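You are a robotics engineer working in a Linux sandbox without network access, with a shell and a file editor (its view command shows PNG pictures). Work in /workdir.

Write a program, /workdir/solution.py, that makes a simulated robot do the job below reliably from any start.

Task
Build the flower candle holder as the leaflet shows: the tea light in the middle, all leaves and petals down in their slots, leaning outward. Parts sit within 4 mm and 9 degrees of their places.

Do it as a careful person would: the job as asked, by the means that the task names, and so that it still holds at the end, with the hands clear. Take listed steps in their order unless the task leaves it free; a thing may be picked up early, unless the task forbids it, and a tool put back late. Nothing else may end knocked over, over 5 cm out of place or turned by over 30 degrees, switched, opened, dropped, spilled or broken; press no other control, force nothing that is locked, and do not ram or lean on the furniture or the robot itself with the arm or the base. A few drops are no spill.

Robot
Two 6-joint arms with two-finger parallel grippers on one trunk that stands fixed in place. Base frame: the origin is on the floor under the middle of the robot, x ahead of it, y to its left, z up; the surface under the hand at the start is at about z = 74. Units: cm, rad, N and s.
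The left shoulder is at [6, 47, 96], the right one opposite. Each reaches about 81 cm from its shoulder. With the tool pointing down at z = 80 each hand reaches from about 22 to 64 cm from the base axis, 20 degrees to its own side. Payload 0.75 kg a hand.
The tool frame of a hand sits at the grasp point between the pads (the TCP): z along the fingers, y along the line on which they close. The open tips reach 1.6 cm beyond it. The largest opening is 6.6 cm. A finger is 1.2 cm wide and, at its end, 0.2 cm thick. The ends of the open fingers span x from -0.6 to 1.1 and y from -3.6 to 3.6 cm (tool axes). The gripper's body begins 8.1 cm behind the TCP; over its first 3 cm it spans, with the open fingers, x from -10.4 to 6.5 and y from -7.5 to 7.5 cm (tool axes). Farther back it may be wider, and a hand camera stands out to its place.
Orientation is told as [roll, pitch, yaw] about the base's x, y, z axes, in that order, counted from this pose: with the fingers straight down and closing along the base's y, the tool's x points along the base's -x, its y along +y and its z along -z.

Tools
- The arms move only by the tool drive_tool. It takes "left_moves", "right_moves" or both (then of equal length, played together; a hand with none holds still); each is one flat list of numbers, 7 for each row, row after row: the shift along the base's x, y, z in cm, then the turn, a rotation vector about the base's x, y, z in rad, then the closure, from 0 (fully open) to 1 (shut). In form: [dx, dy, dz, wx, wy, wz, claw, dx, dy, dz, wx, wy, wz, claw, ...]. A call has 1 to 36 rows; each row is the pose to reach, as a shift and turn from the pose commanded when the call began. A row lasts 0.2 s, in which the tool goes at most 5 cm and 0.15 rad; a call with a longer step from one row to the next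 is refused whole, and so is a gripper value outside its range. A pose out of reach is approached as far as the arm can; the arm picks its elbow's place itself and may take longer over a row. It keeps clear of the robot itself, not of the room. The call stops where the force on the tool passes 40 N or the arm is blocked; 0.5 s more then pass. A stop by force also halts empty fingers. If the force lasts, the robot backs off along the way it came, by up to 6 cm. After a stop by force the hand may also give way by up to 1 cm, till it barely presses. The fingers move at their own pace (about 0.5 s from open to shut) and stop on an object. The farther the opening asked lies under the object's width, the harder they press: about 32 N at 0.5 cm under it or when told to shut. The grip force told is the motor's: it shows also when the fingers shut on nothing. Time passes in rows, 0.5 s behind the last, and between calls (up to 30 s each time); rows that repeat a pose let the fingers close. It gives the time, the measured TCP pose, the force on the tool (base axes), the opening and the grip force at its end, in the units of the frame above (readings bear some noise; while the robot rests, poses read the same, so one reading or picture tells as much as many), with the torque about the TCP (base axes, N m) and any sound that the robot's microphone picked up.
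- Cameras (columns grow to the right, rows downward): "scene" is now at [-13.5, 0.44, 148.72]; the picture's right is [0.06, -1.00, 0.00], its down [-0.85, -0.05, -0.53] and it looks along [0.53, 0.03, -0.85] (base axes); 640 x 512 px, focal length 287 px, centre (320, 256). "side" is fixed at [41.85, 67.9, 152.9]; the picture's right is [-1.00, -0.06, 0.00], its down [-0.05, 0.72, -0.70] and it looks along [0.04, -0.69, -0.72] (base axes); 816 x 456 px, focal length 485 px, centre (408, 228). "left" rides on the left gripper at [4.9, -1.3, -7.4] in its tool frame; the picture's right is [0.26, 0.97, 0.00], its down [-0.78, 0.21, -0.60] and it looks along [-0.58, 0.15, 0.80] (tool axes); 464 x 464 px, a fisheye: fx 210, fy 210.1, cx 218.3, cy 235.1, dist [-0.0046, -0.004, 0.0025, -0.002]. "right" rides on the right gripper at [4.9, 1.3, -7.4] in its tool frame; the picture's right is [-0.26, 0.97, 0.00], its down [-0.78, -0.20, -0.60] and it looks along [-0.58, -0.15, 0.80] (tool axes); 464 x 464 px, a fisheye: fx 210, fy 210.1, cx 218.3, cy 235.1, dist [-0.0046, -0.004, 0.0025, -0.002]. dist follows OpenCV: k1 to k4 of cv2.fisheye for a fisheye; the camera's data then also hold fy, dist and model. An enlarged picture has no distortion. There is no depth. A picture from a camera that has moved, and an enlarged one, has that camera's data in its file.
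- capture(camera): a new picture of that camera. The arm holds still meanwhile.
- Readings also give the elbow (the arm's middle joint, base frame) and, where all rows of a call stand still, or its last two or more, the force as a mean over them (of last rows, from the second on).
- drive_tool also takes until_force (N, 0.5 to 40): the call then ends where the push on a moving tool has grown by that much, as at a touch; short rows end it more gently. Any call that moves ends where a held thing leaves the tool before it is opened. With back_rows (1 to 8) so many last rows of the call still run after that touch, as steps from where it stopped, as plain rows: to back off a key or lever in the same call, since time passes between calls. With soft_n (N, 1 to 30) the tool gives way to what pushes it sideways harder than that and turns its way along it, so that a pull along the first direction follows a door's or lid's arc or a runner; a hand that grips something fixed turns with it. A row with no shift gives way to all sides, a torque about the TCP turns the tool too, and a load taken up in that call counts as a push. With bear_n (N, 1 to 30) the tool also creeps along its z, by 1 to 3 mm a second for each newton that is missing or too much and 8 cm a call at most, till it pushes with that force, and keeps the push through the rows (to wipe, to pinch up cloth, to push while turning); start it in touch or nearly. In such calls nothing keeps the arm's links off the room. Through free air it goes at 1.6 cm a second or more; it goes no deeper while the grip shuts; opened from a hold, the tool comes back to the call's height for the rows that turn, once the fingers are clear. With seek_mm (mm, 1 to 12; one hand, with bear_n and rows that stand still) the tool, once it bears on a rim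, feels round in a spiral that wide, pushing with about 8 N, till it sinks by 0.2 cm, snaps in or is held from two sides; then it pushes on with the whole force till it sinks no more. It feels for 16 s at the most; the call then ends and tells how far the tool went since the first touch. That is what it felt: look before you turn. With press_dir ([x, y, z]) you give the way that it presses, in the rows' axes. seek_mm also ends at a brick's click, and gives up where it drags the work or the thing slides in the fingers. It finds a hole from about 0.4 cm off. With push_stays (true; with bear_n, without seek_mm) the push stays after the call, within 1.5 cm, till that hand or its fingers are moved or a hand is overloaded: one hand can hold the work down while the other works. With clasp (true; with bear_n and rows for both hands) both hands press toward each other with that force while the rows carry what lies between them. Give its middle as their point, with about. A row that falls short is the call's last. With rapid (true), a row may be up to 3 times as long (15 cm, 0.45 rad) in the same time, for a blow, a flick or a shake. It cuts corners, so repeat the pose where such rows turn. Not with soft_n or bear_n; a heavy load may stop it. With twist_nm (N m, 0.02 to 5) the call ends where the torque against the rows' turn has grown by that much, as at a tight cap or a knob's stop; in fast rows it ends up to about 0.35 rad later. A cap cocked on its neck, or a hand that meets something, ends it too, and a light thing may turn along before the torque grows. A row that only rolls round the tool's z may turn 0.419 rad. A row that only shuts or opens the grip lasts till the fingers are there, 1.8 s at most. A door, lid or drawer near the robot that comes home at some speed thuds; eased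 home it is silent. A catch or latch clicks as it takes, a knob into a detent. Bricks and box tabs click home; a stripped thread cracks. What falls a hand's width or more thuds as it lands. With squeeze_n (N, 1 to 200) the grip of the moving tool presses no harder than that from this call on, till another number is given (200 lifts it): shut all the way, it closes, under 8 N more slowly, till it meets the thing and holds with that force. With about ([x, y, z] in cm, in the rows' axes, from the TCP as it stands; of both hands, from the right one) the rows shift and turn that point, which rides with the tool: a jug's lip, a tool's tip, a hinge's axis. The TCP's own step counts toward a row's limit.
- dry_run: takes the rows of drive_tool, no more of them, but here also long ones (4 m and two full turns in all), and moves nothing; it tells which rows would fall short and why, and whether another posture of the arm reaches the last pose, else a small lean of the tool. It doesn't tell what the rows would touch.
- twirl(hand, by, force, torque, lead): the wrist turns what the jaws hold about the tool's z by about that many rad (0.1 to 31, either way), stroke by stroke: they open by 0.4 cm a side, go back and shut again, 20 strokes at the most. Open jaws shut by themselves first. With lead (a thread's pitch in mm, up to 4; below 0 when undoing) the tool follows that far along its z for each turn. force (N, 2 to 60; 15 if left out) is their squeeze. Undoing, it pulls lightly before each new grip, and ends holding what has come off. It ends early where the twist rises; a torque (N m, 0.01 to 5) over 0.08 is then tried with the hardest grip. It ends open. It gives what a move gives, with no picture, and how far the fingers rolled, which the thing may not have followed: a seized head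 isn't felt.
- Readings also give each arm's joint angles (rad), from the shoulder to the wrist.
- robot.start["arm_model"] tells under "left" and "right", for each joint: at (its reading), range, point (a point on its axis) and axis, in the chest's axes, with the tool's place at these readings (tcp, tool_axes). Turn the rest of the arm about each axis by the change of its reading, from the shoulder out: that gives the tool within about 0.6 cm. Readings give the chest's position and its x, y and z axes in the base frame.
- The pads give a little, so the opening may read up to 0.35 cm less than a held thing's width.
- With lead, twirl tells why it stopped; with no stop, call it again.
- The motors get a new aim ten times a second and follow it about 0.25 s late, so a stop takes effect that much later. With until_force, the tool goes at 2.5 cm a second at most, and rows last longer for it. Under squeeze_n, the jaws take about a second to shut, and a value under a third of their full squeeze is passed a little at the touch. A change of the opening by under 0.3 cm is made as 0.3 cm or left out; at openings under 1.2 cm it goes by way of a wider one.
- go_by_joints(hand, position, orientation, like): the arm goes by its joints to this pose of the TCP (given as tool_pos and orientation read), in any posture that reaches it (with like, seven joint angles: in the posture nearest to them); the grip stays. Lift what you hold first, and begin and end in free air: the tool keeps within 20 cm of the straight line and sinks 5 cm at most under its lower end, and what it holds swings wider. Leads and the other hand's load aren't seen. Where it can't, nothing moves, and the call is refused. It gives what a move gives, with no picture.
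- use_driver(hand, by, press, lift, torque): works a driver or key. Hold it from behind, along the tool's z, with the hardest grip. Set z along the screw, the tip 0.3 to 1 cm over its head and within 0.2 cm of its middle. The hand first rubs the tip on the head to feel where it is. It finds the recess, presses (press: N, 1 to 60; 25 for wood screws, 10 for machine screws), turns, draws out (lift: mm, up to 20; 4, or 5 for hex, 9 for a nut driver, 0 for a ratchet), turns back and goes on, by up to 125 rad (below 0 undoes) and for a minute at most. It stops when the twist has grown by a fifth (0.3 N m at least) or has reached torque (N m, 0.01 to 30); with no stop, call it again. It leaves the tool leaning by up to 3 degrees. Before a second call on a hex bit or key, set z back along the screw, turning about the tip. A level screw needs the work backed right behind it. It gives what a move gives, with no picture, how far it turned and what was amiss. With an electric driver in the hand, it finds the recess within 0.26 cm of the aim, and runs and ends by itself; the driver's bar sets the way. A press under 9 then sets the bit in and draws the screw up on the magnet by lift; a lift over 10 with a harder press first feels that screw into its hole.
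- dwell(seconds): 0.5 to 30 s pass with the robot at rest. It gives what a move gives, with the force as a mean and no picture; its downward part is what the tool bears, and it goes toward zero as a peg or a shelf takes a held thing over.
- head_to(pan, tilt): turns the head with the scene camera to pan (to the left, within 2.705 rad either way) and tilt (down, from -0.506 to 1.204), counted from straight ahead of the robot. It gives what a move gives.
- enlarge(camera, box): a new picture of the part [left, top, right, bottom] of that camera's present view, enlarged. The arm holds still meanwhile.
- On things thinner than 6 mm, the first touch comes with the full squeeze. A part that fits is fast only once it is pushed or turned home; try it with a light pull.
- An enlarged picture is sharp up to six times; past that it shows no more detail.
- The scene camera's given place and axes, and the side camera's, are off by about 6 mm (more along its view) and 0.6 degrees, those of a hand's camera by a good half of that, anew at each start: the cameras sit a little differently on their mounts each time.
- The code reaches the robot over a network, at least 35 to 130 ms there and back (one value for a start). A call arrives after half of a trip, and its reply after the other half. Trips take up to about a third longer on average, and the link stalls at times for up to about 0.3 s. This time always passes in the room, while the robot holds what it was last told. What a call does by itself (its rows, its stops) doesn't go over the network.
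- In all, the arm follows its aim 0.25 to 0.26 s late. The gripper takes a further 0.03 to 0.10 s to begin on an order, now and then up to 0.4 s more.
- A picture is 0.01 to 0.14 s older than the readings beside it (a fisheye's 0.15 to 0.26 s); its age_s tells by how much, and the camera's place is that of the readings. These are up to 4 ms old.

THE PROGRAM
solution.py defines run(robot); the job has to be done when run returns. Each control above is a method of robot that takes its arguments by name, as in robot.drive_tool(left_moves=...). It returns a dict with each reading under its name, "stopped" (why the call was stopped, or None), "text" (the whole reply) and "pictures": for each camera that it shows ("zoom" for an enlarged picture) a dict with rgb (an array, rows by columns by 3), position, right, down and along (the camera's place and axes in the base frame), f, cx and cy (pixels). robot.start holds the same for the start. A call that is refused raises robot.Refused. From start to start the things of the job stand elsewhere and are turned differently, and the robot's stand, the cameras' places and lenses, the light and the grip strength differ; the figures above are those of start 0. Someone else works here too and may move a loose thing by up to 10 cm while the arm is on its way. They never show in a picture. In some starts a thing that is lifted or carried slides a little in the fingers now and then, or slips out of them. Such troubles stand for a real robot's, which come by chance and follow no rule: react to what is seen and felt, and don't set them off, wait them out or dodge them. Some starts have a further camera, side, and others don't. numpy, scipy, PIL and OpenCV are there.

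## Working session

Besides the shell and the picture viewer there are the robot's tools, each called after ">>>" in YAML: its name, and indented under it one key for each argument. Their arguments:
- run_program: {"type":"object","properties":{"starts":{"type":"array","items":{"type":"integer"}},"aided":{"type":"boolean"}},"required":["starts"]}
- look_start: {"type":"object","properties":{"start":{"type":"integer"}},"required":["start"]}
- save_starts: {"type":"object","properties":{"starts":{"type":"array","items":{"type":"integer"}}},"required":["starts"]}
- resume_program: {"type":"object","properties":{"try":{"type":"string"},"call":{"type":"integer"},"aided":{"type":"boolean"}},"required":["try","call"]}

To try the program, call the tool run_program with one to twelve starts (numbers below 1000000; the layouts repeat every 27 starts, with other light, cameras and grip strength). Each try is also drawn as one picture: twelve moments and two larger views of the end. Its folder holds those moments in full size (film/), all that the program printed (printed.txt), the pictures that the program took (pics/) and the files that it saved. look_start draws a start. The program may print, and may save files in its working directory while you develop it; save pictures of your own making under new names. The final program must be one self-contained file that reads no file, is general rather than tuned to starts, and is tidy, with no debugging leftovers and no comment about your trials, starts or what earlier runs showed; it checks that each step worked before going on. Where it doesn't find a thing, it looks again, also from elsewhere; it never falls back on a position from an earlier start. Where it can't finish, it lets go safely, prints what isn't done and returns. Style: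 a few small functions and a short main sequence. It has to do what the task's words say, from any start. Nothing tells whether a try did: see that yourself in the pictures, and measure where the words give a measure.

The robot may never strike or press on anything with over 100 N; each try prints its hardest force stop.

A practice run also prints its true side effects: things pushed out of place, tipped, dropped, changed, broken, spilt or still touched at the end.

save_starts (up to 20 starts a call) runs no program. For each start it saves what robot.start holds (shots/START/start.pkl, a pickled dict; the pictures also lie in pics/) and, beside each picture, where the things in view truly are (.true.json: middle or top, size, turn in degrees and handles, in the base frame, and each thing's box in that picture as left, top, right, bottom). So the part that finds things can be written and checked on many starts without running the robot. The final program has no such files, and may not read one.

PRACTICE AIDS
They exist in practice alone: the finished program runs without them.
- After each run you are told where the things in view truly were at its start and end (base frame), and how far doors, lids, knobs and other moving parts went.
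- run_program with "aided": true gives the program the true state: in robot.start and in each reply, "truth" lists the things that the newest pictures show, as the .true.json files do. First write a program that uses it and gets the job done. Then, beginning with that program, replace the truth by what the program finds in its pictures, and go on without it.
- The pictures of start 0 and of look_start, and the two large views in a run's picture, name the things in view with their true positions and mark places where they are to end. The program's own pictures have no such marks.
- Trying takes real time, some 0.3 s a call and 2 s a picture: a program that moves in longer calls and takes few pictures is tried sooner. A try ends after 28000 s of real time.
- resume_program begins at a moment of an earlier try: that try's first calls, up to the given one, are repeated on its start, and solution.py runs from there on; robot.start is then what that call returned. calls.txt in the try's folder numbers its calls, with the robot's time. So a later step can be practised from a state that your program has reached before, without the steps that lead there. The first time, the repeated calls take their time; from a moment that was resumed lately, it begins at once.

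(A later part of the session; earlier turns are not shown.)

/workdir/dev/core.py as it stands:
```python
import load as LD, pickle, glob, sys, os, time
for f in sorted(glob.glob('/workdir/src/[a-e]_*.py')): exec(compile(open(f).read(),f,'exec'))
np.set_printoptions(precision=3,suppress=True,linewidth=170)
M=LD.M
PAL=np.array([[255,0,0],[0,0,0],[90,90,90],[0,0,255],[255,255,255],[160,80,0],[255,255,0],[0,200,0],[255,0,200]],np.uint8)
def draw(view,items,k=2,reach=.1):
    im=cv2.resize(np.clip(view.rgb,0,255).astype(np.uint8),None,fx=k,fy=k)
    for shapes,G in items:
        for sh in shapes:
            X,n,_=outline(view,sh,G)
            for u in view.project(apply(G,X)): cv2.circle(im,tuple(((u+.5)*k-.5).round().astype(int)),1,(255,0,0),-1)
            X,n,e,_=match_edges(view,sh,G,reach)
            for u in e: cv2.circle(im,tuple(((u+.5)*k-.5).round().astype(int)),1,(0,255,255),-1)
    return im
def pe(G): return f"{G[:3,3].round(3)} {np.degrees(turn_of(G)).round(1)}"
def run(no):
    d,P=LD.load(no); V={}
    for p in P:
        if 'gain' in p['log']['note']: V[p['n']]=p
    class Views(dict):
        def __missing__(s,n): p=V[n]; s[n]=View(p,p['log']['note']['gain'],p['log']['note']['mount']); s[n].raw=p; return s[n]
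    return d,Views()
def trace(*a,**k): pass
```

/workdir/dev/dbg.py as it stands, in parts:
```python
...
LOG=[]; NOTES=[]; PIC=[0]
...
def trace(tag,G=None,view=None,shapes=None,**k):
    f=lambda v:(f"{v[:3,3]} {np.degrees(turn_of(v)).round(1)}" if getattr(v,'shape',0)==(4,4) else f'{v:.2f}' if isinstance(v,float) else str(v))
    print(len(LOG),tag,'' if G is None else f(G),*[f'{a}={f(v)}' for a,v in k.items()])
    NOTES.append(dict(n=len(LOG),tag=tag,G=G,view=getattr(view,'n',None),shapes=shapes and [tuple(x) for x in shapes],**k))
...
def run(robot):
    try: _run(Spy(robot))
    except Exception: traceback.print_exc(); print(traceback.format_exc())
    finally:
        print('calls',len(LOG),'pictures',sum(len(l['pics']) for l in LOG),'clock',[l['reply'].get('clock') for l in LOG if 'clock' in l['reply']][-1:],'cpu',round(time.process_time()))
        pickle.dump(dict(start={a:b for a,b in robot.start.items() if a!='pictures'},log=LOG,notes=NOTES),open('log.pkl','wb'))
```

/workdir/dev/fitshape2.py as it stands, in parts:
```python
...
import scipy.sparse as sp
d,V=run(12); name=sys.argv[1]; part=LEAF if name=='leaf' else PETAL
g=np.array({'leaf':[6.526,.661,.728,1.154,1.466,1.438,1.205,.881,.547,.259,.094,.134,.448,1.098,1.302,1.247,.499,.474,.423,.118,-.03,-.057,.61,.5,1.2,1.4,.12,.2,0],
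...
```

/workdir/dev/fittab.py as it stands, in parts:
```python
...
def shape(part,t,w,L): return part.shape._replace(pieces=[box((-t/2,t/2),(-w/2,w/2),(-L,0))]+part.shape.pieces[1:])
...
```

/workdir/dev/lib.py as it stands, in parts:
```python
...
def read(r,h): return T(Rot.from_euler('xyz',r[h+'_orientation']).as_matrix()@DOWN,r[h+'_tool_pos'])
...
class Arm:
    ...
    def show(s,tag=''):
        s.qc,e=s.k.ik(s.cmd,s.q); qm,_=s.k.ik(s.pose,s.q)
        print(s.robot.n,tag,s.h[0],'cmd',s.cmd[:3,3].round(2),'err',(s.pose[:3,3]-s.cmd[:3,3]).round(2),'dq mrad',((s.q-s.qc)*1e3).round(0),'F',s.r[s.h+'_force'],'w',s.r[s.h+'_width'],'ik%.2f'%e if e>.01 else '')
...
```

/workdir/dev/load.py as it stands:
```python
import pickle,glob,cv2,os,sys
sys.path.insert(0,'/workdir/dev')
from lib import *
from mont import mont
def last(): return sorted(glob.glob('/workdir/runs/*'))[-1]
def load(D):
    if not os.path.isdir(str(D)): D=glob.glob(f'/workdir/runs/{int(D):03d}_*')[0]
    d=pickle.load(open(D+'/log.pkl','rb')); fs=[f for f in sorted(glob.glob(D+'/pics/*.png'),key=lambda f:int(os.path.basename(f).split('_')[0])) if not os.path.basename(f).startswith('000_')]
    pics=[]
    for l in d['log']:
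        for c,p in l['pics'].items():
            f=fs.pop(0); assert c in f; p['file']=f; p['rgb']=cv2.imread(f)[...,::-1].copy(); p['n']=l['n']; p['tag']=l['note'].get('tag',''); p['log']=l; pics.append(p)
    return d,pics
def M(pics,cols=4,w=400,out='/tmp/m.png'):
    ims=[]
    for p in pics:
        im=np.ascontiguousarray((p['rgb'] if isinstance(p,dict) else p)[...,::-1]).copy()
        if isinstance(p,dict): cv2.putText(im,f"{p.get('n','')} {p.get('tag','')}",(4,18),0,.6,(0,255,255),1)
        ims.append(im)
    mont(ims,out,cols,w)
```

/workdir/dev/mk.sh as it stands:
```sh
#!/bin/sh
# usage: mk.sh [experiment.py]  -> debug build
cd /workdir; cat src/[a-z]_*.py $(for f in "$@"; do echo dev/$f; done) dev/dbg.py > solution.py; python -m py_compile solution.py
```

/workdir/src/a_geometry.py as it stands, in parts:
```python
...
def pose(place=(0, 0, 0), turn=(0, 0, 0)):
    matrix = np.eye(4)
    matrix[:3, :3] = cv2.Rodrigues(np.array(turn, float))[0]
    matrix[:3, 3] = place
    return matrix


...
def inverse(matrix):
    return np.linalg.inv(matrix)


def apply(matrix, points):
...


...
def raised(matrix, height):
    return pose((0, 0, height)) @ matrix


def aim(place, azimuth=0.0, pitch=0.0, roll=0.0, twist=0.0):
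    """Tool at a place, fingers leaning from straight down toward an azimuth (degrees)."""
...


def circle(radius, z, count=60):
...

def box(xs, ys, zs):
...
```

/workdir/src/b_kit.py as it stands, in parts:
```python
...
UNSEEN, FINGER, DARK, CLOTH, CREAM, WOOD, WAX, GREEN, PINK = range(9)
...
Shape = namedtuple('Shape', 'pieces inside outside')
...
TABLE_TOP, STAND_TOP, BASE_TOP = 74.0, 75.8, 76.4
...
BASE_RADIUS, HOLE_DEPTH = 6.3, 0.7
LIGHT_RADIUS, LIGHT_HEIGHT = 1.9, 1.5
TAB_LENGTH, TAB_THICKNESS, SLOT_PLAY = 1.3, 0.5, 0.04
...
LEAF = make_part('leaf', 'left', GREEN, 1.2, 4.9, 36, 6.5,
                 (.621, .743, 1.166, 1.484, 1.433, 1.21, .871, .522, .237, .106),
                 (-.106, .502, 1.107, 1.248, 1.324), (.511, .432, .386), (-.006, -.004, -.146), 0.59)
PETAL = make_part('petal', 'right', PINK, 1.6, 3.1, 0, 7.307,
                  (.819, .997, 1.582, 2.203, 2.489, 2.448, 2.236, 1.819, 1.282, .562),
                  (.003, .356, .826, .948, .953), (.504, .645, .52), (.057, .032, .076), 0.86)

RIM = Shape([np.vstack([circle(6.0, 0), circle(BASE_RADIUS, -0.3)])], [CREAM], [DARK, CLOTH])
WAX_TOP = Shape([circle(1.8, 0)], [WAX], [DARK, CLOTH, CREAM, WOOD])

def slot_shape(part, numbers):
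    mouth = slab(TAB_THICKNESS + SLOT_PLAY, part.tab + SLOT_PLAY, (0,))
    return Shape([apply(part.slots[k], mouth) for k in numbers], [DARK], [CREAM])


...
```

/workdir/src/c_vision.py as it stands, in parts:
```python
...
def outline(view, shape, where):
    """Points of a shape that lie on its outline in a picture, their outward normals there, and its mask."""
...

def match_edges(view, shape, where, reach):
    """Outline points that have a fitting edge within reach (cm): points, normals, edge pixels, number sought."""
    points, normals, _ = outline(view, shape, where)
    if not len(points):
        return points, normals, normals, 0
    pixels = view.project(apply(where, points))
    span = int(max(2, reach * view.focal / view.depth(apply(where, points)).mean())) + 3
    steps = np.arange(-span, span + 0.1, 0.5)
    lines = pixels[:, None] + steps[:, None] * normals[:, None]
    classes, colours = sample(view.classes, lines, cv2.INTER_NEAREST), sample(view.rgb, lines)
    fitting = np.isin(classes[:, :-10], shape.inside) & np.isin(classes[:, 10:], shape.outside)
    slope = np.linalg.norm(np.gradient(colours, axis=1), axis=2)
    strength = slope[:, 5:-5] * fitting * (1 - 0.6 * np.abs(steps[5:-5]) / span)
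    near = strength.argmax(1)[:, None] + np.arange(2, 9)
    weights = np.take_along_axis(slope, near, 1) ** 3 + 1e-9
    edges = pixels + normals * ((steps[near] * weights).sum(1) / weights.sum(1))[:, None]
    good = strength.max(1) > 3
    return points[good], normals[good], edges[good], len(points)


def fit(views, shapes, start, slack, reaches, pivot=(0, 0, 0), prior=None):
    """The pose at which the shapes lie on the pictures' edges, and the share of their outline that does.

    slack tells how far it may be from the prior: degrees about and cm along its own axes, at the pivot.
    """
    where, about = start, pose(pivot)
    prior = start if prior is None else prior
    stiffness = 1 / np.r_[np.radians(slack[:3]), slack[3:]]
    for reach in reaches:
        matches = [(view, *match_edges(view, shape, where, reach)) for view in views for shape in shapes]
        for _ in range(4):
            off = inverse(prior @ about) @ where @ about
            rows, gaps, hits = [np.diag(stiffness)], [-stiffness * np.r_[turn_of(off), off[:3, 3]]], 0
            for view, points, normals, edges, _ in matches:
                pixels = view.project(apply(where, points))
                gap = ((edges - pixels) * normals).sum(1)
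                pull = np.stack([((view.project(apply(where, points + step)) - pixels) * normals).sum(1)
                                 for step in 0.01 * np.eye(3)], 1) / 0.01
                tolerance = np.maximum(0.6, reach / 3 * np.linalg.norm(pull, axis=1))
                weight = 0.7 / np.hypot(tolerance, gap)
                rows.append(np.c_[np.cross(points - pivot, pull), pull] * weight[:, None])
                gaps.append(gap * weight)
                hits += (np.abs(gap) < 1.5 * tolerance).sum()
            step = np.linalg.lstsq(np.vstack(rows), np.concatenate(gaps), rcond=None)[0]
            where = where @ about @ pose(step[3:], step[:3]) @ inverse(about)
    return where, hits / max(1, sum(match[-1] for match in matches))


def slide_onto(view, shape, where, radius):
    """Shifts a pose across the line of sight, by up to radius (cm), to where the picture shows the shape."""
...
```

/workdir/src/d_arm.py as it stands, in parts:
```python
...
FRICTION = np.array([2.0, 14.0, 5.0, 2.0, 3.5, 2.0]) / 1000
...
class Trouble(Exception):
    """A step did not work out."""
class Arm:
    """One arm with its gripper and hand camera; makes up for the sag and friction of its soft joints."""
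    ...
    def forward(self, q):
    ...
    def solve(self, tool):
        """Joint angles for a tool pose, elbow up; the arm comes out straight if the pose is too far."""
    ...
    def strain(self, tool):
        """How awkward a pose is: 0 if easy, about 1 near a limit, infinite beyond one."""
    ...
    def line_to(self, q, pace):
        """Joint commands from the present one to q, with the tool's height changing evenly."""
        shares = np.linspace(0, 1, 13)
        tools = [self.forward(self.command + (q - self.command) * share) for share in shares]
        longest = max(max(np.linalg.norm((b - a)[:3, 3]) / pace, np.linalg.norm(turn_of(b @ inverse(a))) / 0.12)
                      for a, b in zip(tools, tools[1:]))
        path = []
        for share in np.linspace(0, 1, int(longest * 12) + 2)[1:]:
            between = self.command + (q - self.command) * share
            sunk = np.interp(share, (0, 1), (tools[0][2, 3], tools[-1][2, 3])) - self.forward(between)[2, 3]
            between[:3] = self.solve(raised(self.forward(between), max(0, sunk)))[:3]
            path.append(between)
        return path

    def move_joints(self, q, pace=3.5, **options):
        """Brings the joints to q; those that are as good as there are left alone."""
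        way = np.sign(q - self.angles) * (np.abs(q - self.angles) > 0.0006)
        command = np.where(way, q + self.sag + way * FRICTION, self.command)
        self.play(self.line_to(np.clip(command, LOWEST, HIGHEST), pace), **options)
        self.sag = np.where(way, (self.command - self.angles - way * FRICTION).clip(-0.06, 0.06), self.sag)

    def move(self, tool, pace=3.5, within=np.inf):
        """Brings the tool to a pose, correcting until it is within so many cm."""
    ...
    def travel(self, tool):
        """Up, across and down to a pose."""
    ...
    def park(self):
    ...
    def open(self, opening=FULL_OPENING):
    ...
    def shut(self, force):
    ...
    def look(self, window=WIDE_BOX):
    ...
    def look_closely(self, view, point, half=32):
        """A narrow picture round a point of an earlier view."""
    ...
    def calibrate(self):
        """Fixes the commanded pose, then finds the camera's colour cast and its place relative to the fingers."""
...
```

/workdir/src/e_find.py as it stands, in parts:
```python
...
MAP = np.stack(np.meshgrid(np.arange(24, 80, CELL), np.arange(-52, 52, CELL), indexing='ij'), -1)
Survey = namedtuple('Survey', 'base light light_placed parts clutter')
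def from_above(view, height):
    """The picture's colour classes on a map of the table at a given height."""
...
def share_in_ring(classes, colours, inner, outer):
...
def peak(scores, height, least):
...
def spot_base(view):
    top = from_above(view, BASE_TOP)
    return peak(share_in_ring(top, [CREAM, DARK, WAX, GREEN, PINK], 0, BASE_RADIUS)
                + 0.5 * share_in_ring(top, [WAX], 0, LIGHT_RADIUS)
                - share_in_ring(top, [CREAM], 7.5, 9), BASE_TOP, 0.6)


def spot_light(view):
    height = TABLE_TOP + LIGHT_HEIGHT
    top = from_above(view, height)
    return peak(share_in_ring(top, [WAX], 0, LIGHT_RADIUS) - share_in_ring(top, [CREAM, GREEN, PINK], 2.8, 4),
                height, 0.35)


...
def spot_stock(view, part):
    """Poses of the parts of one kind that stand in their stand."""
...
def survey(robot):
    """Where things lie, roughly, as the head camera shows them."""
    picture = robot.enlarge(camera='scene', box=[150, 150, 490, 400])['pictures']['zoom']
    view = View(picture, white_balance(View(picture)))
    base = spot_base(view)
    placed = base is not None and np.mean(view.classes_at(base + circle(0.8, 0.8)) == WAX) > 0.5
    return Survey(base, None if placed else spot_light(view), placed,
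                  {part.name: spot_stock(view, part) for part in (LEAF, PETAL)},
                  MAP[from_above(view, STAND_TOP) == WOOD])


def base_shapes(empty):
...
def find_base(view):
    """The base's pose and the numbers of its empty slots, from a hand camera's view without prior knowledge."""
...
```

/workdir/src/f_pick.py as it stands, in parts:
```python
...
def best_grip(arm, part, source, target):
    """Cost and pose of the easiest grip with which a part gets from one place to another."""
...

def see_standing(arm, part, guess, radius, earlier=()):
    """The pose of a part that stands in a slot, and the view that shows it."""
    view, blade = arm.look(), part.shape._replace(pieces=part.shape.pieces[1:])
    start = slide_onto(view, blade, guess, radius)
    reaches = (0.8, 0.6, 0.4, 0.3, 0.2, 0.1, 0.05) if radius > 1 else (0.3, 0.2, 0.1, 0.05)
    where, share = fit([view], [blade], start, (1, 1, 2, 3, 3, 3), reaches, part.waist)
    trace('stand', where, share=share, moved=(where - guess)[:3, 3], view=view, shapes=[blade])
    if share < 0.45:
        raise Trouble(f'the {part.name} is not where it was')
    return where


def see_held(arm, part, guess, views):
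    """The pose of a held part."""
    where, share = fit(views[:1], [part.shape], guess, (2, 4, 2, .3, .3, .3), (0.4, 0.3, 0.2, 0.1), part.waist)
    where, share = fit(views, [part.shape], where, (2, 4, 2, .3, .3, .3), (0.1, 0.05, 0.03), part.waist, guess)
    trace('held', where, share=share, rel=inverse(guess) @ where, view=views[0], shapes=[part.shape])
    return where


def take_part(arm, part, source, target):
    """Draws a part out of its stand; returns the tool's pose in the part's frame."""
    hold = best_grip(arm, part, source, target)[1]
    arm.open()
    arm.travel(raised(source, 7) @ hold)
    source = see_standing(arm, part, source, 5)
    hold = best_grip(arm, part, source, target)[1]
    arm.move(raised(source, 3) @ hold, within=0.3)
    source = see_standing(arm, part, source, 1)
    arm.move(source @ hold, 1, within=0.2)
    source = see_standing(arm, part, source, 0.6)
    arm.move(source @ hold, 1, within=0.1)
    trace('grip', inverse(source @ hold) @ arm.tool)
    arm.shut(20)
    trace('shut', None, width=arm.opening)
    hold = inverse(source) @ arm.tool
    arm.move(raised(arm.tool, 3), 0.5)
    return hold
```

View /tmp/m.png

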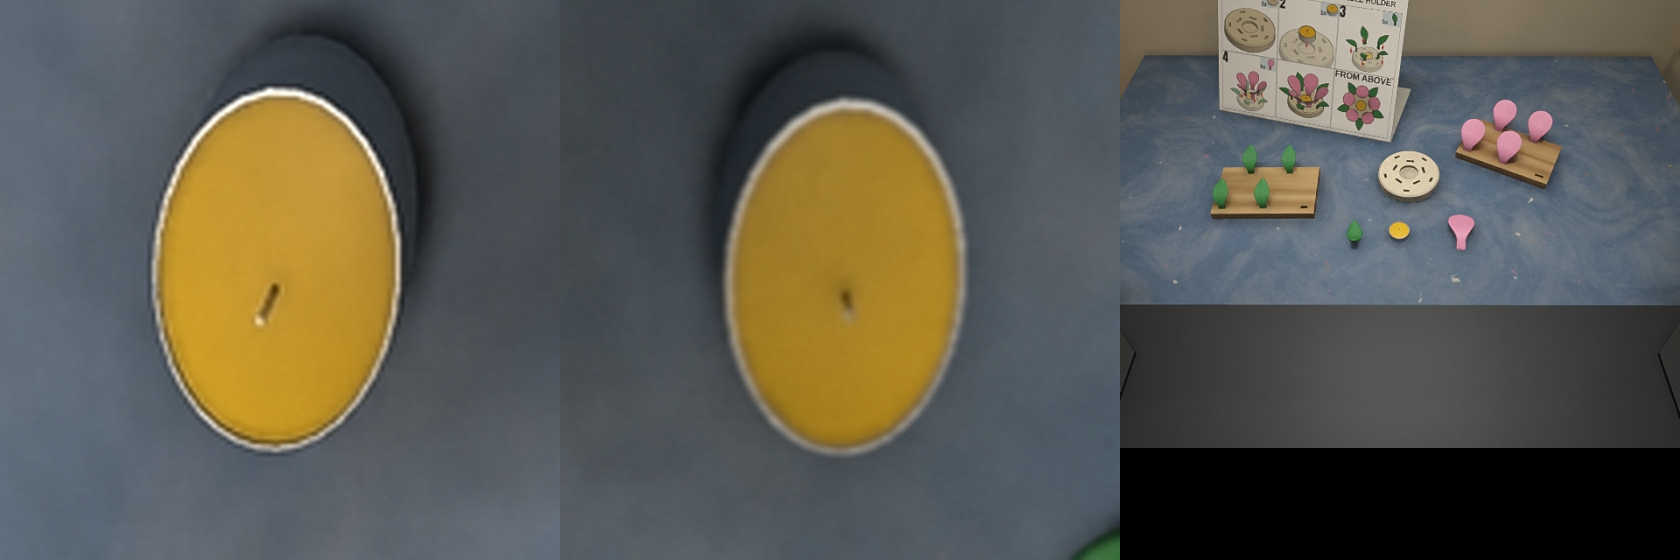

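```bash
cd /workdir/src; python - <<'EOF'
s=open('b_kit.py').read()
s=s.replace("[CREAM], [DARK, CLOTH])","[CREAM, WOOD], [DARK, CLOTH])").replace("[DARK], [CREAM])","[DARK], [CREAM, WOOD])")
s=s.replace("circle(1.8, 0)], [WAX]","circle(1.82, 0)], [WAX]")
open('b_kit.py','w').write(s)
s=open('c_vision.py').read()
s=s.replace("def match_edges(view, shape, where, reach):","def match_edges(view, shape, where, reach, lowest=-np.inf):")
s=s.replace("""    points, normals, _ = outline(view, shape, where)
""","""    points, normals, _ = outline(view, shape, where)
    points, normals = points[points[:, 2] > lowest], normals[points[:, 2] > lowest]
""")
s=s.replace("pivot=(0, 0, 0), prior=None):","pivot=(0, 0, 0), prior=None, lowest=-np.inf):")
s=s.replace("match_edges(view, shape, where, reach)) for","match_edges(view, shape, where, reach, lowest)) for")
open('c_vision.py','w').write(s)
s=open('d_arm.py').read()
s=s.replace("max(0, sunk)","sunk")
s=s.replace("def move_joints(self, q, pace=3.5, **options):","def move_joints(self, q, pace=3.5, free=True):")
s=s.replace("""HIGHEST), pace), **options)
        self.sag = np.where(way, (self.command - self.angles - way * FRICTION).clip(-0.06, 0.06), self.sag)""","""HIGHEST), pace))
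        if free:
            self.sag = np.where(way, (self.command - self.angles - way * FRICTION).clip(-0.06, 0.06), self.sag)

    def nudge(self, point, shift, pace=0.3):
        \"\"\"Shifts a point that rides with the tool, leaving the jerky wrist joints as they are.\"\"\"
        q = self.angles
        riding = apply(inverse(self.forward(q)), point)
        slopes = [(apply(self.forward(q + step), riding) - point) / 1e-4 for step in 1e-4 * np.eye(6)[:3]]
        self.move_joints(q + np.r_[np.linalg.solve(np.transpose(slopes), shift), 0, 0, 0], pace)""")
open('d_arm.py','w').write(s)
s=open('e_find.py').read()
s=s.replace("MAP[from_above(view, STAND_TOP) == WOOD])","clutter(view, stock))")
s=s.replace("""    return Survey(base, None if placed else spot_light(view), placed,
                  {part.name: spot_stock(view, part) for part in (LEAF, PETAL)},
                  clutter(view, stock))""","""    stock = {part.name: spot_stock(view, part) for part in (LEAF, PETAL)}
    wood = cv2.morphologyEx((from_above(view, STAND_TOP) == WOOD).astype(np.uint8), cv2.MORPH_OPEN, np.ones((5, 5)))
    stands = MAP[::3, ::3][wood[::3, ::3] > 0]
    clutter = [np.c_[stands, np.full(len(stands), STAND_TOP)]] + [
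        apply(place, np.vstack(part.shape.pieces)[::17]) for part in (LEAF, PETAL) for place in stock[part.name]]
    return Survey(base, None if placed else spot_light(view), placed, stock, np.vstack(clutter))""")
open('e_find.py','w').write(s)
s=open('f_pick.py').read()
s=s.replace("""    view, blade = arm.look(), part.shape._replace(pieces=part.shape.pieces[1:])
    start = slide_onto(view, blade, guess, radius)""","""    view, blade = arm.look(), part.shape._replace(pieces=part.shape.pieces[1:])
    start = slide_onto(view, blade, guess, radius)""")
s=s.replace("(1, 1, 2, 3, 3, 3), reaches, part.waist)","(.5, .5, 1, 3, 3, 3), reaches, part.waist, lowest=0.3)")
a=s.index("def see_held"); b=s.index("def take_part")
s=s[:a]+'''def see_held(part, guess, views, lowest=-np.inf):
    """The pose of a held part; nothing of it below the height 'lowest' is expected to show."""
    slack = (1, 3, 1, .2, .2, .2)
    where = fit(views[:1], [part.shape], guess, slack, (0.4, 0.3, 0.2, 0.1), part.waist, lowest=lowest)[0]
    where, share = fit(views, [part.shape], where, slack, (0.1, 0.05, 0.03), part.waist, guess, lowest)
    trace('held', None, share=share, rel=inverse(guess @ pose(part.waist)) @ where @ pose(part.waist), view=views[0], shapes=[part.shape], pose=where)
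    return where


'''+s[b:]
s=s.replace(", earlier=()","").replace("arm.shut(20)","arm.shut(30)")
open('f_pick.py','w').write(s)
EOF
cat > g_base.py <<'EOF'

# ---------------------------------------------------------------- base and tea light

FINGERTIP = np.array([0.3, 0.0, 1.58])
WORKING_REACH = 56.0


def clearance(tool, opening, points):
    """The least distance between the gripper and some points."""
    local = apply(inverse(tool), points)
    blocks = [((-0.8, 1.1), opening / 2 + 0.6, (0.5, 1.6)), ((-1.2, 1.3), opening / 2 + 1.5, (-1.5, 0.5)),
              ((-2.5, 2.5), opening / 2 + 4.0, (-8.1, -1.5)), ((-10.4, 6.5), 7.5, (-20.0, -8.1))]
    return min(np.linalg.norm(local - local.clip((x[0], -y, z[0]), (x[1], y, z[1])), axis=1).min()
               for x, y, z in blocks)


def bearing(arm, place):
    return np.degrees(np.arctan2(*(place - arm.shoulder)[1::-1]))


def tip_at(place, azimuth, pitch):
    """The tool's pose with the middle of its fingertips at a place."""
    return aim(place, azimuth, pitch) @ pose(-FINGERTIP)


def easiest_touch(arm, place, opening, obstacles):
    """Cost, azimuth and pitch of the easiest way to bring the fingertips to a place."""
    options = []
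    for turn, pitch in itertools.product(range(-90, 91, 15), range(6, 46, 3)):
        tool = tip_at(place, bearing(arm, place) + turn, pitch)
        cost = arm.strain(tool) + arm.strain(raised(tool, 6)) + (pitch / 15) ** 2 + (turn / 90) ** 2
        if cost < np.inf:
            cost += 4 * max(0, 2 - clearance(tool, opening, obstacles)) ** 2
        options.append((cost, bearing(arm, place) + turn, pitch))
    return min(options)


def work_spot(arms, base, obstacles):
    """A free place for the base that both arms reach well."""
    def cost(spot):
        way = np.linspace(base[:2], spot[:2], 12)[1:]
        gaps = np.linalg.norm(way[:, None] - obstacles[:, :2], axis=2).min(1) - BASE_RADIUS
        reach = max(np.linalg.norm((spot - arm.shoulder)[:2]) for arm in arms)
        return (max(0, reach - WORKING_REACH + 1.5) + 0.1 * np.linalg.norm(spot - base)
                + 3 * max(0, 1 - gaps.min()) + max(0, 5 - gaps[-1]))

    return min(box(np.arange(30, 40), np.arange(-8, 9), base[2:]), key=cost)


def drag_base(arm, arms, scene):
    """Pulls the base to where both arms reach it, with the shut fingertips in its middle."""
    _, azimuth, pitch = easiest_touch(arm, scene.base, 0, scene.clutter)
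    arm.open()
    arm.travel(tip_at(scene.base + (0, 0, 8), azimuth, pitch))
    base = find_base(arm.look())[0][:3, 3]
    obstacles = scene.clutter + (base - scene.base)
    _, azimuth, pitch = easiest_touch(arm, base, 0, obstacles)
    arm.move(tip_at(base + (0, 0, 2.5), azimuth, pitch), 2, within=0.3)
    base = find_base(arm.look())[0][:3, 3]
    spot = work_spot(arms, base, obstacles)
    trace('drag', None, base=base, spot=spot, azimuth=azimuth, pitch=pitch)
    arm.open(1.0)
    arm.move(tip_at(base + (0, 0, 0.8), azimuth, pitch), 1, within=0.3)
    steps = int(np.linalg.norm(spot - base) / 3) + 2
    for share in np.linspace(0, 1, steps + 1):
        place = base + (spot - base) * (1 + 1.2 / np.linalg.norm(spot - base)) * share - (0, 0, HOLE_DEPTH + 1.0)
        arm.move_joints(arm.solve(tip_at(place, azimuth, pitch + (min(pitch, 15) - pitch) * share)), 0.7, free=False)
        trace('  at', None, tip=apply(arm.tool, FINGERTIP), force=arm.reading[arm.hand + '_force'])
    arm.move(raised(arm.tool, 3), 1)


def see_light(view, guess, radius):
    """The pose of the tea light's top."""
    start = slide_onto(view, WAX_TOP, guess, radius)
    where, share = fit([view], [WAX_TOP], start, (1, 1, 0.1, 3, 3, 3), (0.5, 0.3, 0.2, 0.1, 0.05))
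    trace('light', where, share=share, moved=(where - guess)[:3, 3], view=view, shapes=[WAX_TOP])
    if share < 0.45:
        raise Trouble('the tea light is not where it was')
    return where


def take_light(arm, scene):
    """Picks the tea light up by its upper half; returns the tool's pose in the frame of its top."""
    obstacles = np.vstack([scene.clutter, scene.base + circle(BASE_RADIUS, 0)])
    _, azimuth, pitch = easiest_touch(arm, scene.light - (0, 0, 0.6), 5.4, obstacles)
    trace('take light', None, azimuth=azimuth, pitch=pitch)
    grip = tip_at((0, 0, 0.5 * np.sin(np.radians(pitch)) - 0.68), azimuth, pitch)
    light = pose(scene.light)
    arm.open(5.6)
    arm.travel(raised(light, 8) @ grip)
    for height, radius, within in ((3, 5, 0.3), (0, 1, 0.2), (0, 0.5, 0.1)):
        light = see_light(arm.look(), light, radius)
        arm.move(raised(light, height) @ grip, 1, within)
    arm.shut(12)
    trace('shut', None, width=arm.opening)
    hold = inverse(light) @ arm.tool
    arm.move(raised(arm.tool, 3), 1)
    return hold

EOF
cat > h_place.py <<'EOF'

# ---------------------------------------------------------------- putting things in

def track_base(views, base, empty):
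    found = fit(views[:1], base_shapes(empty), base, (1, 1, 1, 1, 1, 1), (0.5, 0.3, 0.2, 0.1))[0]
    found, share = fit(views, base_shapes(empty), found, (1, 1, 1, 1, 1, 1), (0.1, 0.05, 0.03), prior=base)
    trace('track', None, share=share, rel=inverse(base) @ found, view=views[0], shapes=base_shapes(empty), pose=found)
    return found


def place_light(arm, hold, middle):
    def above(base, height):
        tool = base @ pose((0, 0, LIGHT_HEIGHT + height))
        return min((tool @ pose(turn=(0, 0, np.radians(yaw))) @ hold for yaw in range(0, 360, 10)),
                   key=lambda t: arm.strain(t) + np.linalg.norm(arm.solve(t)[[3, 5]]) / 10)

    arm.travel(above(pose(middle), 6))
    base, empty = find_base(arm.look())
    turn = inverse(base @ pose((0, 0, LIGHT_HEIGHT))) @ above(base, 0) @ inverse(hold)
    for height in (1.5, 0.4, 0.3, -0.7):
        arm.move(base @ pose((0, 0, LIGHT_HEIGHT + height)) @ turn @ hold, 1 if height > 0 else 0.3, 0.06 if height > 0 else np.inf)
        view = arm.look()
        base = track_base([view], base, empty)
        light = see_light(view, arm.tool @ inverse(hold), 0.3)
        hold = inverse(light) @ arm.tool
        trace('rel', inverse(base @ turn) @ light)
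    arm.open(5.4)
    arm.move(raised(arm.tool, 5), 1)
    view = arm.look()
    base = track_base([view], base, empty)
    trace('seated', inverse(base @ turn) @ see_light(view, base @ turn @ pose((0, 0, 0.8)), 1))


def insert_part(arm, part, hold, slot):
    """Brings a held part to a slot and pushes it home."""
    arm.travel(slot @ pose((0, 0, TAB_LENGTH + 5)) @ hold)
    view = arm.look()
    base, empty = find_base(view)
    number = max(empty[part.name], key=lambda k: (base @ part.slots[k])[:3, 0] @ slot[:3, 0])

    def measure(lowest=-np.inf):
        nonlocal base, hold
        views = [arm.look()]
        views.append(arm.look_closely(views[0], apply(arm.tool @ inverse(hold), (0, 0, -0.8))))
        base = track_base(views, base, empty)
        held = see_held(part, arm.tool @ inverse(hold), views, lowest)
        hold = inverse(held) @ arm.tool
        rel = inverse(base @ part.slots[number]) @ held @ pose((0, 0, -TAB_LENGTH))
        trace('FOOT', rel, force=arm.reading[arm.hand + '_force'])
        return rel

    def over(height):
        return base @ part.slots[number] @ pose((0, 0, TAB_LENGTH + height)) @ hold

    def foot():
        return apply(arm.tool @ inverse(hold), (0, 0, -TAB_LENGTH))

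    hold = inverse(see_held(part, arm.tool @ inverse(hold), [view])) @ arm.tool
    for attempt in range(4):
        arm.move(over(1.2), 1, within=0.2)
        measure()
        arm.move(over(0.5), 0.5, within=0.1)
        measure()
        for _ in range(6):
            off = apply(base @ part.slots[number], (0, 0, 0.2)) - foot()
            trace('   off', None, off=off)
            if np.linalg.norm(off[:2]) < 0.05 and abs(off[2]) < 0.1:
                break
            arm.nudge(foot(), off)
        measure()
        sag = arm.sag
        arm.nudge(foot(), apply(base @ part.slots[number], (0, 0, -0.5)) - foot(), 0.2)
        rel = measure(-0.6)
        if rel[2, 3] < -0.25:
            break
        arm.sag = sag
    for _ in range(4):
        arm.move_joints(arm.solve(raised(arm.tool, -(TAB_LENGTH + rel[2, 3]) - 0.1)), 0.3)
        rel = measure(0.1)
        if rel[2, 3] < 0.1 - TAB_LENGTH:
            break
    arm.sag = sag
    arm.open(part.width + 1.0)
    arm.move(arm.tool @ pose((0, 0, -4)), 1)
    view = arm.look()
    base, empty = find_base(view)
    seat = max((base @ s for s in part.slots), key=lambda s: s[:3, 0] @ slot[:3, 0])
    trace('SEATED', inverse(seat) @ see_standing(arm, part, seat, 0.5))
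    return base, empty


def run(robot):
    left, right = arms = Arm(robot, 'left'), Arm(robot, 'right')
    robot.head_to(pan=0, tilt=0.9)
    for arm in arms:
        arm.calibrate()
        arm.park()
    scene = survey(robot)
    hold = take_light(left, scene)
    left.park()
    drag_base(right, arms, scene)
    right.park()
    scene = survey(robot)
    place_light(left, hold, scene.base)
    left.park()
    for part, arm in zip((LEAF, PETAL), arms):
        arm.open()
        arm.travel(tip_at(scene.base + (0, 0, 8), bearing(arm, scene.base), 10))
        base, empty = find_base(arm.look())
        for _ in range(5):
            arm.park()
            scene = survey(robot)
            slots = [base @ part.slots[k] for k in empty[part.name]]
            costs = np.array([[min(99, best_grip(arm, part, source, slot)[0]) for slot in slots]
                              for source in scene.parts[part.name]])
            source, slot = min(zip(*linear_sum_assignment(costs)), key=lambda pair: scene.parts[part.name][pair[0]][0, 3])
            trace('=====', None, part=part.name, cost=costs[source, slot])
            hold = take_part(arm, part, scene.parts[part.name][source], slots[slot])
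            base, empty = insert_part(arm, part, hold, slots[slot])
        arm.park()

EOF
cd ../dev; python - <<'EOF'
s=open('dbg.py').read()
s=s.replace("for a,v in k.items()])","for a,v in k.items() if a!='pose'])")
open('dbg.py','w').write(s)
s=open('core.py').read()
s=s.replace("[a-e]_*.py","[a-z]_*.py").replace("def run(no)","def trial(no)")
open('core.py','w').write(s)
EOF
sed -i 's/=run(12)/=trial(12)/' t*.py fitshape2.py; ./mk.sh
```

```text
(no output)
```

>>> run_program:
  starts: [0]
  aided: true

```text
start 0: the program ran to its end; ended at 82 s after 48 calls; force stops 0; side effects: flower light is still touched; flower light does not stay where it was left; picture: runs/013_start0/film.png
truly, at the start (base frame, cm): flower base middle [50.5, -2.2, 75.2], turned -96.0 degrees; yellow tea light middle [36.7, -0.3, 74.7], turned -90.0 degrees; clay leaf middle [44.0, 34.1, 77.0], turned -89.0 degrees; clay leaf middle [44.2, 26.1, 77.0], turned -89.0 degrees; clay leaf middle [44.4, 18.1, 77.0], turned -89.0 degrees; clay leaf middle [53.1, 30.3, 77.0], turned -89.0 degrees; clay leaf middle [53.3, 22.3, 77.0], turned -89.0 degrees; clay petal middle [59.5, -15.7, 77.8], turned -117.0 degrees; clay petal middle [55.9, -22.9, 77.9], turned -117.0 degrees; clay petal middle [52.3, -30.0, 77.8], turned -117.0 degrees; clay petal middle [65.8, -23.4, 77.8], turned -117.0 degrees; clay petal middle [62.2, -30.5, 77.8], turned -117.0 degrees; leaf stand middle [46.5, 26.1, 74.9], turned -89.0 degrees
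truly, at the end (base frame, cm): flower base middle [33.2, 0.6, 75.2], turned -99.0 degrees; yellow tea light middle [32.8, 0.0, 83.6], turned -90.0 degrees; clay leaf middle [44.0, 34.1, 77.0], turned -89.0 degrees; clay leaf middle [44.2, 26.1, 77.0], turned -89.0 degrees; clay leaf middle [44.4, 18.1, 77.0], turned -89.0 degrees; clay leaf middle [53.1, 30.3, 77.0], turned -89.0 degrees; clay leaf middle [53.3, 22.3, 77.0], turned -89.0 degrees; clay petal middle [59.5, -15.7, 77.8], turned -117.0 degrees; clay petal middle [55.9, -22.9, 77.9], turned -117.0 degrees; clay petal middle [52.3, -30.0, 77.8], turned -117.0 degrees; clay petal middle [65.8, -23.4, 77.8], turned -117.0 degrees; clay petal middle [62.2, -30.5, 77.8], turned -117.0 degrees; leaf stand middle [46.5, 26.1, 74.9], turned -89.0 degrees; petal stand middle [58.0, -23.9, 74.9], turned -117.0 degrees
10 take light  azimuth=-56.47 pitch=6
14 light [37.38  1.1  75.9 ] [ 0.7 -0.1 -0. ] share=0.98 moved=[0.38 0.85 0.4 ]
16 light [37.17  0.76 75.53] [ 2.1 -0.5 -0. ] share=0.97 moved=[-0.21 -0.34 -0.37]
19 light [37.15  0.38 75.36] [ 3.4 -1.  -0. ] share=0.66 moved=[-0.02 -0.37 -0.16]
22 shut  width=3.74
29 base [50.83 -2.66 76.01] [-3.1 -1.3 -5.8] share=0.99 empty={'leaf': [0, 1, 2, 3, 4], 'petal': [0, 1, 2, 3, 4]}
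31 base [50.61 -2.32 75.95] [-3.  -1.3 -5.2] share=0.93 empty={'leaf': [0, 1, 2, 3, 4], 'petal': [0, 1, 2, 3, 4]}
31 drag  base=[50.61 -2.32 75.95] spot=[33.    0.   75.95] azimuth=44.69 pitch=15
34   at  tip=[51.02 -1.98 75.5 ] force=[0.1, -0.3, 8.9]
35   at  tip=[49.12 -1.86 75.54] force=[11.0, 8.6, 4.8]
36   at  tip=[46.64 -1.45 75.53] force=[10.6, 7.2, 5.3]
37   at  tip=[43.9  -1.01 75.52] force=[9.3, 6.4, 4.2]
38   at  tip=[41.18 -0.54 75.55] force=[10.4, 6.6, 4.5]
39   at  tip=[38.34 -0.05 75.56] force=[8.9, 6.6, 5.8]
40   at  tip=[35.77  0.38 75.56] force=[8.4, 5.9, 6.0]
41   at  tip=[33.09  0.86 75.58] force=[8.8, 6.4, 6.0]
48 base [37.91 -2.24 74.62] [-1.9 -2.5 25.7] share=0.07 empty={'leaf': [0, 1, 2, 3, 4], 'petal': [0, 1, 2, 3, 4]}
Traceback (most recent call last):
  File "solution.py", line 874, in run
    try: _run(Spy(robot))
         ~~~~^^^^^^^^^^^^
  File "solution.py", line 825, in run
    place_light(left, hold, scene.base)
    ~~~~~~~~~~~^^^^^^^^^^^^^^^^^^^^^^^^
  File "solution.py", line 739, in place_light
    base, empty = find_base(arm.look())
                  ~~~~~~~~~^^^^^^^^^^^^
  File "solution.py", line 553, in find_base
    raise Trouble('the base is not clearly seen')
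<run_path>.Trouble: the base is not clearly seen
Traceback (most recent call last):
  File "solution.py", line 874, in run
    try: _run(Spy(robot))
         ~~~~^^^^^^^^^^^^
  File "solution.py", line 825, in run
    place_light(left, hold, scene.base)
    ~~~~~~~~~~~^^^^^^^^^^^^^^^^^^^^^^^^
  File "solution.py", line 739, in place_light
    base, empty = find_base(arm.look())
                  ~~~~~~~~~^^^^^^^^^^^^
  File "solution.py", line 553, in find_base
    raise Trouble('the base is not clearly seen')
<run_path>.Trouble: the base is not clearly seen

calls 48 pictures 10 clock [81.5] cpu 2
```

```bash
cd /workdir/dev; cat > show.py <<'EOF'
# show.py run n1 n2 ... (c suffix: classes too)
from core import *
d,V=trial(sys.argv[1] if not sys.argv[1].isdigit() else int(sys.argv[1])); out=[]
for a in sys.argv[2:]:
    n=int(a.rstrip('cr')); v=V[n]
    N=[x for x in d['notes'] if x['view'] in(n,n-1) and x['shapes'] and (x['view']==n or v.focal>600)] if 'r' not in a else []
    im=draw(v,[([Shape(*s) for s in x['shapes']],x.get('pose',x['G'])) for x in N],reach=.05); cv2.putText(im,str(n),(5,30),0,1,(255,255,0),2); out.append(im)
    if 'c' in a: out.append(cv2.resize(PAL[v.classes],None,fx=2,fy=2,interpolation=0))
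k=min(len(out),4 if len(out)>6 or len(out)==4 else 3); M(out,k,min(560,1600//k))
EOF
python show.py 13 48c 19
```

```text
(no output)
```

View /tmp/m.png

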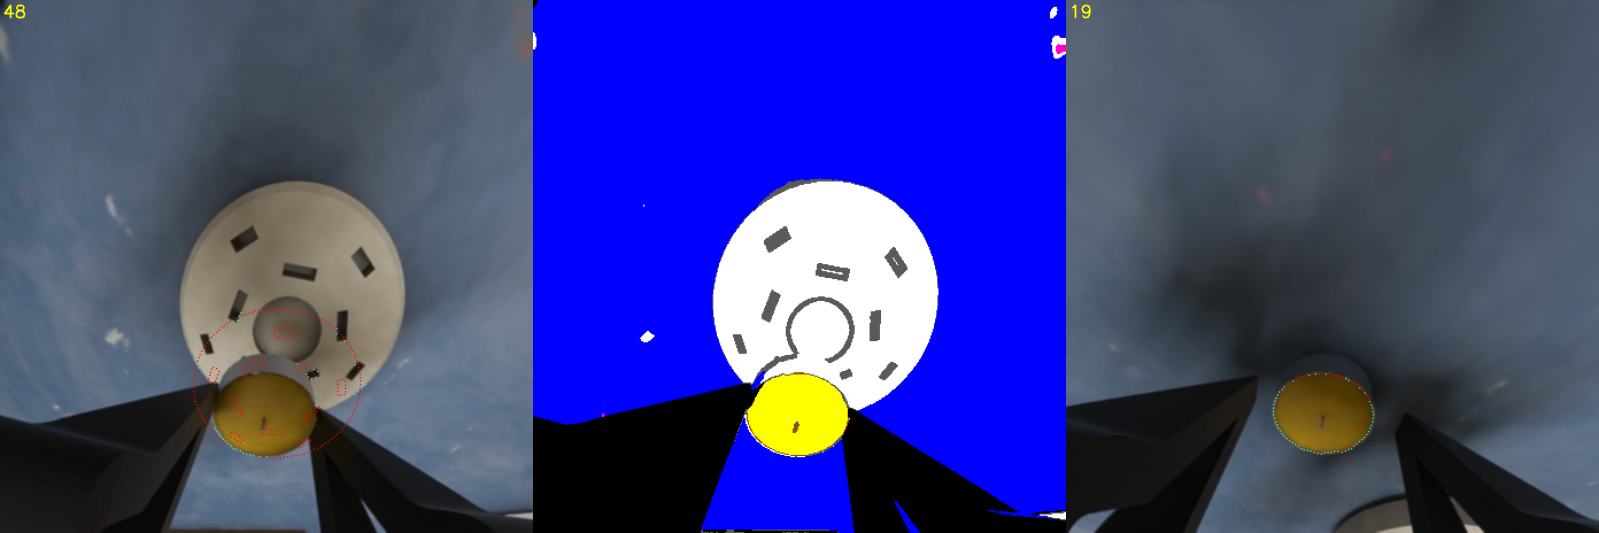

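```bash
cd /workdir/src; python - <<'EOF'
s=open('e_find.py').read()
a=s.index("    return peak(share_in_ring(top, [CREAM, DARK, WAX"); b=s.index("def spot_light")
s=s[:a]+"""    return peak(share_in_ring(top, [CREAM], 0, BASE_RADIUS) - 2 * share_in_ring(top, [CLOTH], 0, BASE_RADIUS - 0.8)
                - 2 * share_in_ring(top, [CREAM], BASE_RADIUS + 0.7, BASE_RADIUS + 3), BASE_TOP, 0.1)


"""+s[b:]
open('e_find.py','w').write(s)
s=open('../dev/dbg.py').read()
s=s.replace("traceback.print_exc(); print(traceback.format_exc())","print(''.join(l for l in traceback.format_exc().splitlines(True) if '^^' not in l)[-600:])")
# keep the printed tail short: details go to a file
s=s.replace("    print(len(LOG),tag,","    print(len(LOG),tag,").replace("if a!='pose'])","if a!='pose'],file=OUT,flush=True)").replace("LOG=[];","OUT=open('trace.txt','w'); LOG=[];")
open('../dev/dbg.py','w').write(s)
EOF
../dev/mk.sh
```

```text
(no output)
```

>>> run_program:
  starts: [0]
  aided: true

```text
start 0: the program ran to its end; ended at 106 s after 71 calls; force stops 0; side effects: flower light is still touched; picture: runs/014_start0/film.png
truly, at the start (base frame, cm): flower base middle [50.5, -2.2, 75.2], turned -96.0 degrees; yellow tea light middle [36.7, -0.3, 74.7], turned -90.0 degrees; clay leaf middle [44.0, 34.1, 77.0], turned -89.0 degrees; clay leaf middle [44.2, 26.1, 77.0], turned -89.0 degrees; clay leaf middle [44.4, 18.1, 77.0], turned -89.0 degrees; clay leaf middle [53.1, 30.3, 77.0], turned -89.0 degrees; clay leaf middle [53.3, 22.3, 77.0], turned -89.0 degrees; clay petal middle [59.5, -15.7, 77.8], turned -117.0 degrees; clay petal middle [55.9, -22.9, 77.9], turned -117.0 degrees; clay petal middle [52.3, -30.0, 77.8], turned -117.0 degrees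; clay petal middle [65.8, -23.4, 77.8], turned -117.0 degrees; clay petal middle [62.2, -30.5, 77.8], turned -117.0 degrees; leaf stand middle [46.5, 26.1, 74.9], turned -89.0 degrees
truly, at the end (base frame, cm): flower base middle [33.0, 0.2, 75.2], turned -100.0 degrees; yellow tea light middle [33.1, -0.1, 77.0], turned -95.0 degrees; clay leaf middle [44.0, 34.1, 77.0], turned -89.0 degrees; clay leaf middle [44.2, 26.1, 77.0], turned -89.0 degrees; clay leaf middle [44.4, 18.1, 77.0], turned -89.0 degrees; clay leaf middle [53.1, 30.3, 77.0], turned -89.0 degrees; clay leaf middle [53.3, 22.3, 77.0], turned -89.0 degrees; clay petal middle [59.5, -15.7, 77.8], turned -117.0 degrees; clay petal middle [55.9, -22.9, 77.9], turned -117.0 degrees; clay petal middle [52.3, -30.0, 77.8], turned -117.0 degrees; clay petal middle [65.8, -23.4, 77.8], turned -117.0 degrees; clay petal middle [62.2, -30.5, 77.8], turned -117.0 degrees; leaf stand middle [46.5, 26.1, 74.9], turned -89.0 degrees; petal stand middle [58.0, -23.9, 74.9], turned -117.0 degrees
Traceback (most recent call last):
  File "solution.py", line 873, in run
    try: _run(Spy(robot))
  File "solution.py", line 824, in run
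    place_light(left, hold, scene.base)
  File "solution.py", line 744, in place_light
    light = see_light(view, arm.tool @ inverse(hold), 0.3)
  File "solution.py", line 699, in see_light
    raise Trouble('the tea light is not where it was')
<run_path>.Trouble: the tea light is not where it was

calls 71 pictures 14 clock [105.6] cpu 2
```

```bash
cd /workdir; sed -n '17,90p' $(ls -d runs/* | tail -1)/trace.txt | cut -c1-150
```

```text
53 base [33.84  1.34 76.06] [  4.5  -1.2 -15. ] share=0.82 empty={'leaf': [0, 1, 2, 3, 4], 'petal': [0, 1, 2, 3, 4]}
58 track  share=0.75 rel=[-0.04 -0.41  0.15] [-0.1  0.1 -0.2]
58 light [33.81  1.18 79.19] [ 4.9 -2.6 -5.4] share=0.77 moved=[0.06 0.09 0.14]
58 rel [0.16 0.48 2.98] [ 0.6 -1.  -0.2]
64 track  share=0.68 rel=[-0.04 -0.1   0.01] [-0.1  0.1 -0.2]
64 light [33.39  0.98 77.85] [ 4.1 -2.6 -5.3] share=0.59 moved=[-0.09  0.1   0.15]
64 rel [-0.21  0.23  1.67] [-0.2 -1.2  0.1]
69 track  share=0.75 rel=[0.01 0.06 0.02] [-0. -0.  0.]
69 light [33.46  0.76 78.16] [ 2.9 -2.9 -5.4] share=0.60 moved=[-0.11  0.07  0.2 ]
69 rel [-0.13 -0.02  1.98] [-1.3 -1.5 -0. ]
71 track  share=0.75 rel=[ 0.04 -0.04 -0.  ] [-0.   0.1  0. ]
71 light [33.36  0.99 78.43] [ 2.4 -2.5 -5.6] share=0.43 moved=[-0.17  0.33  0.78]
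```

```bash
cd /workdir/dev; cat > crop.py <<'EOF'
# crop.py run x0 y0 size n1 n2 ...
from core import *
d,V=trial(sys.argv[1] if not sys.argv[1].isdigit() else int(sys.argv[1])); out=[]; x,y,w=map(int,sys.argv[2:5]); k=3
for a in sys.argv[5:]:
    n=int(a.rstrip('cr')); v=V[n]
    N=[t for t in d['notes'] if t['view']==n and t['shapes']] if 'r' not in a else []
    im=draw(v,[([Shape(*s) for s in t['shapes']],t.get('pose',t['G'])) for t in N],k,reach=.05)[y*k:(y+w)*k,x*k:(x+w)*k].copy(); cv2.putText(im,str(n),(5,30),0,1,(255,255,0),2); out.append(im)
    if 'c' in a: out.append(cv2.resize(PAL[v.classes],None,fx=k,fy=k,interpolation=0)[y*k:(y+w)*k,x*k:(x+w)*k])
k=min(len(out),4); M(out,k,400)
EOF
python crop.py 14 160 270 150 58c 64c 69c 71c
```

```text
(no output)
```

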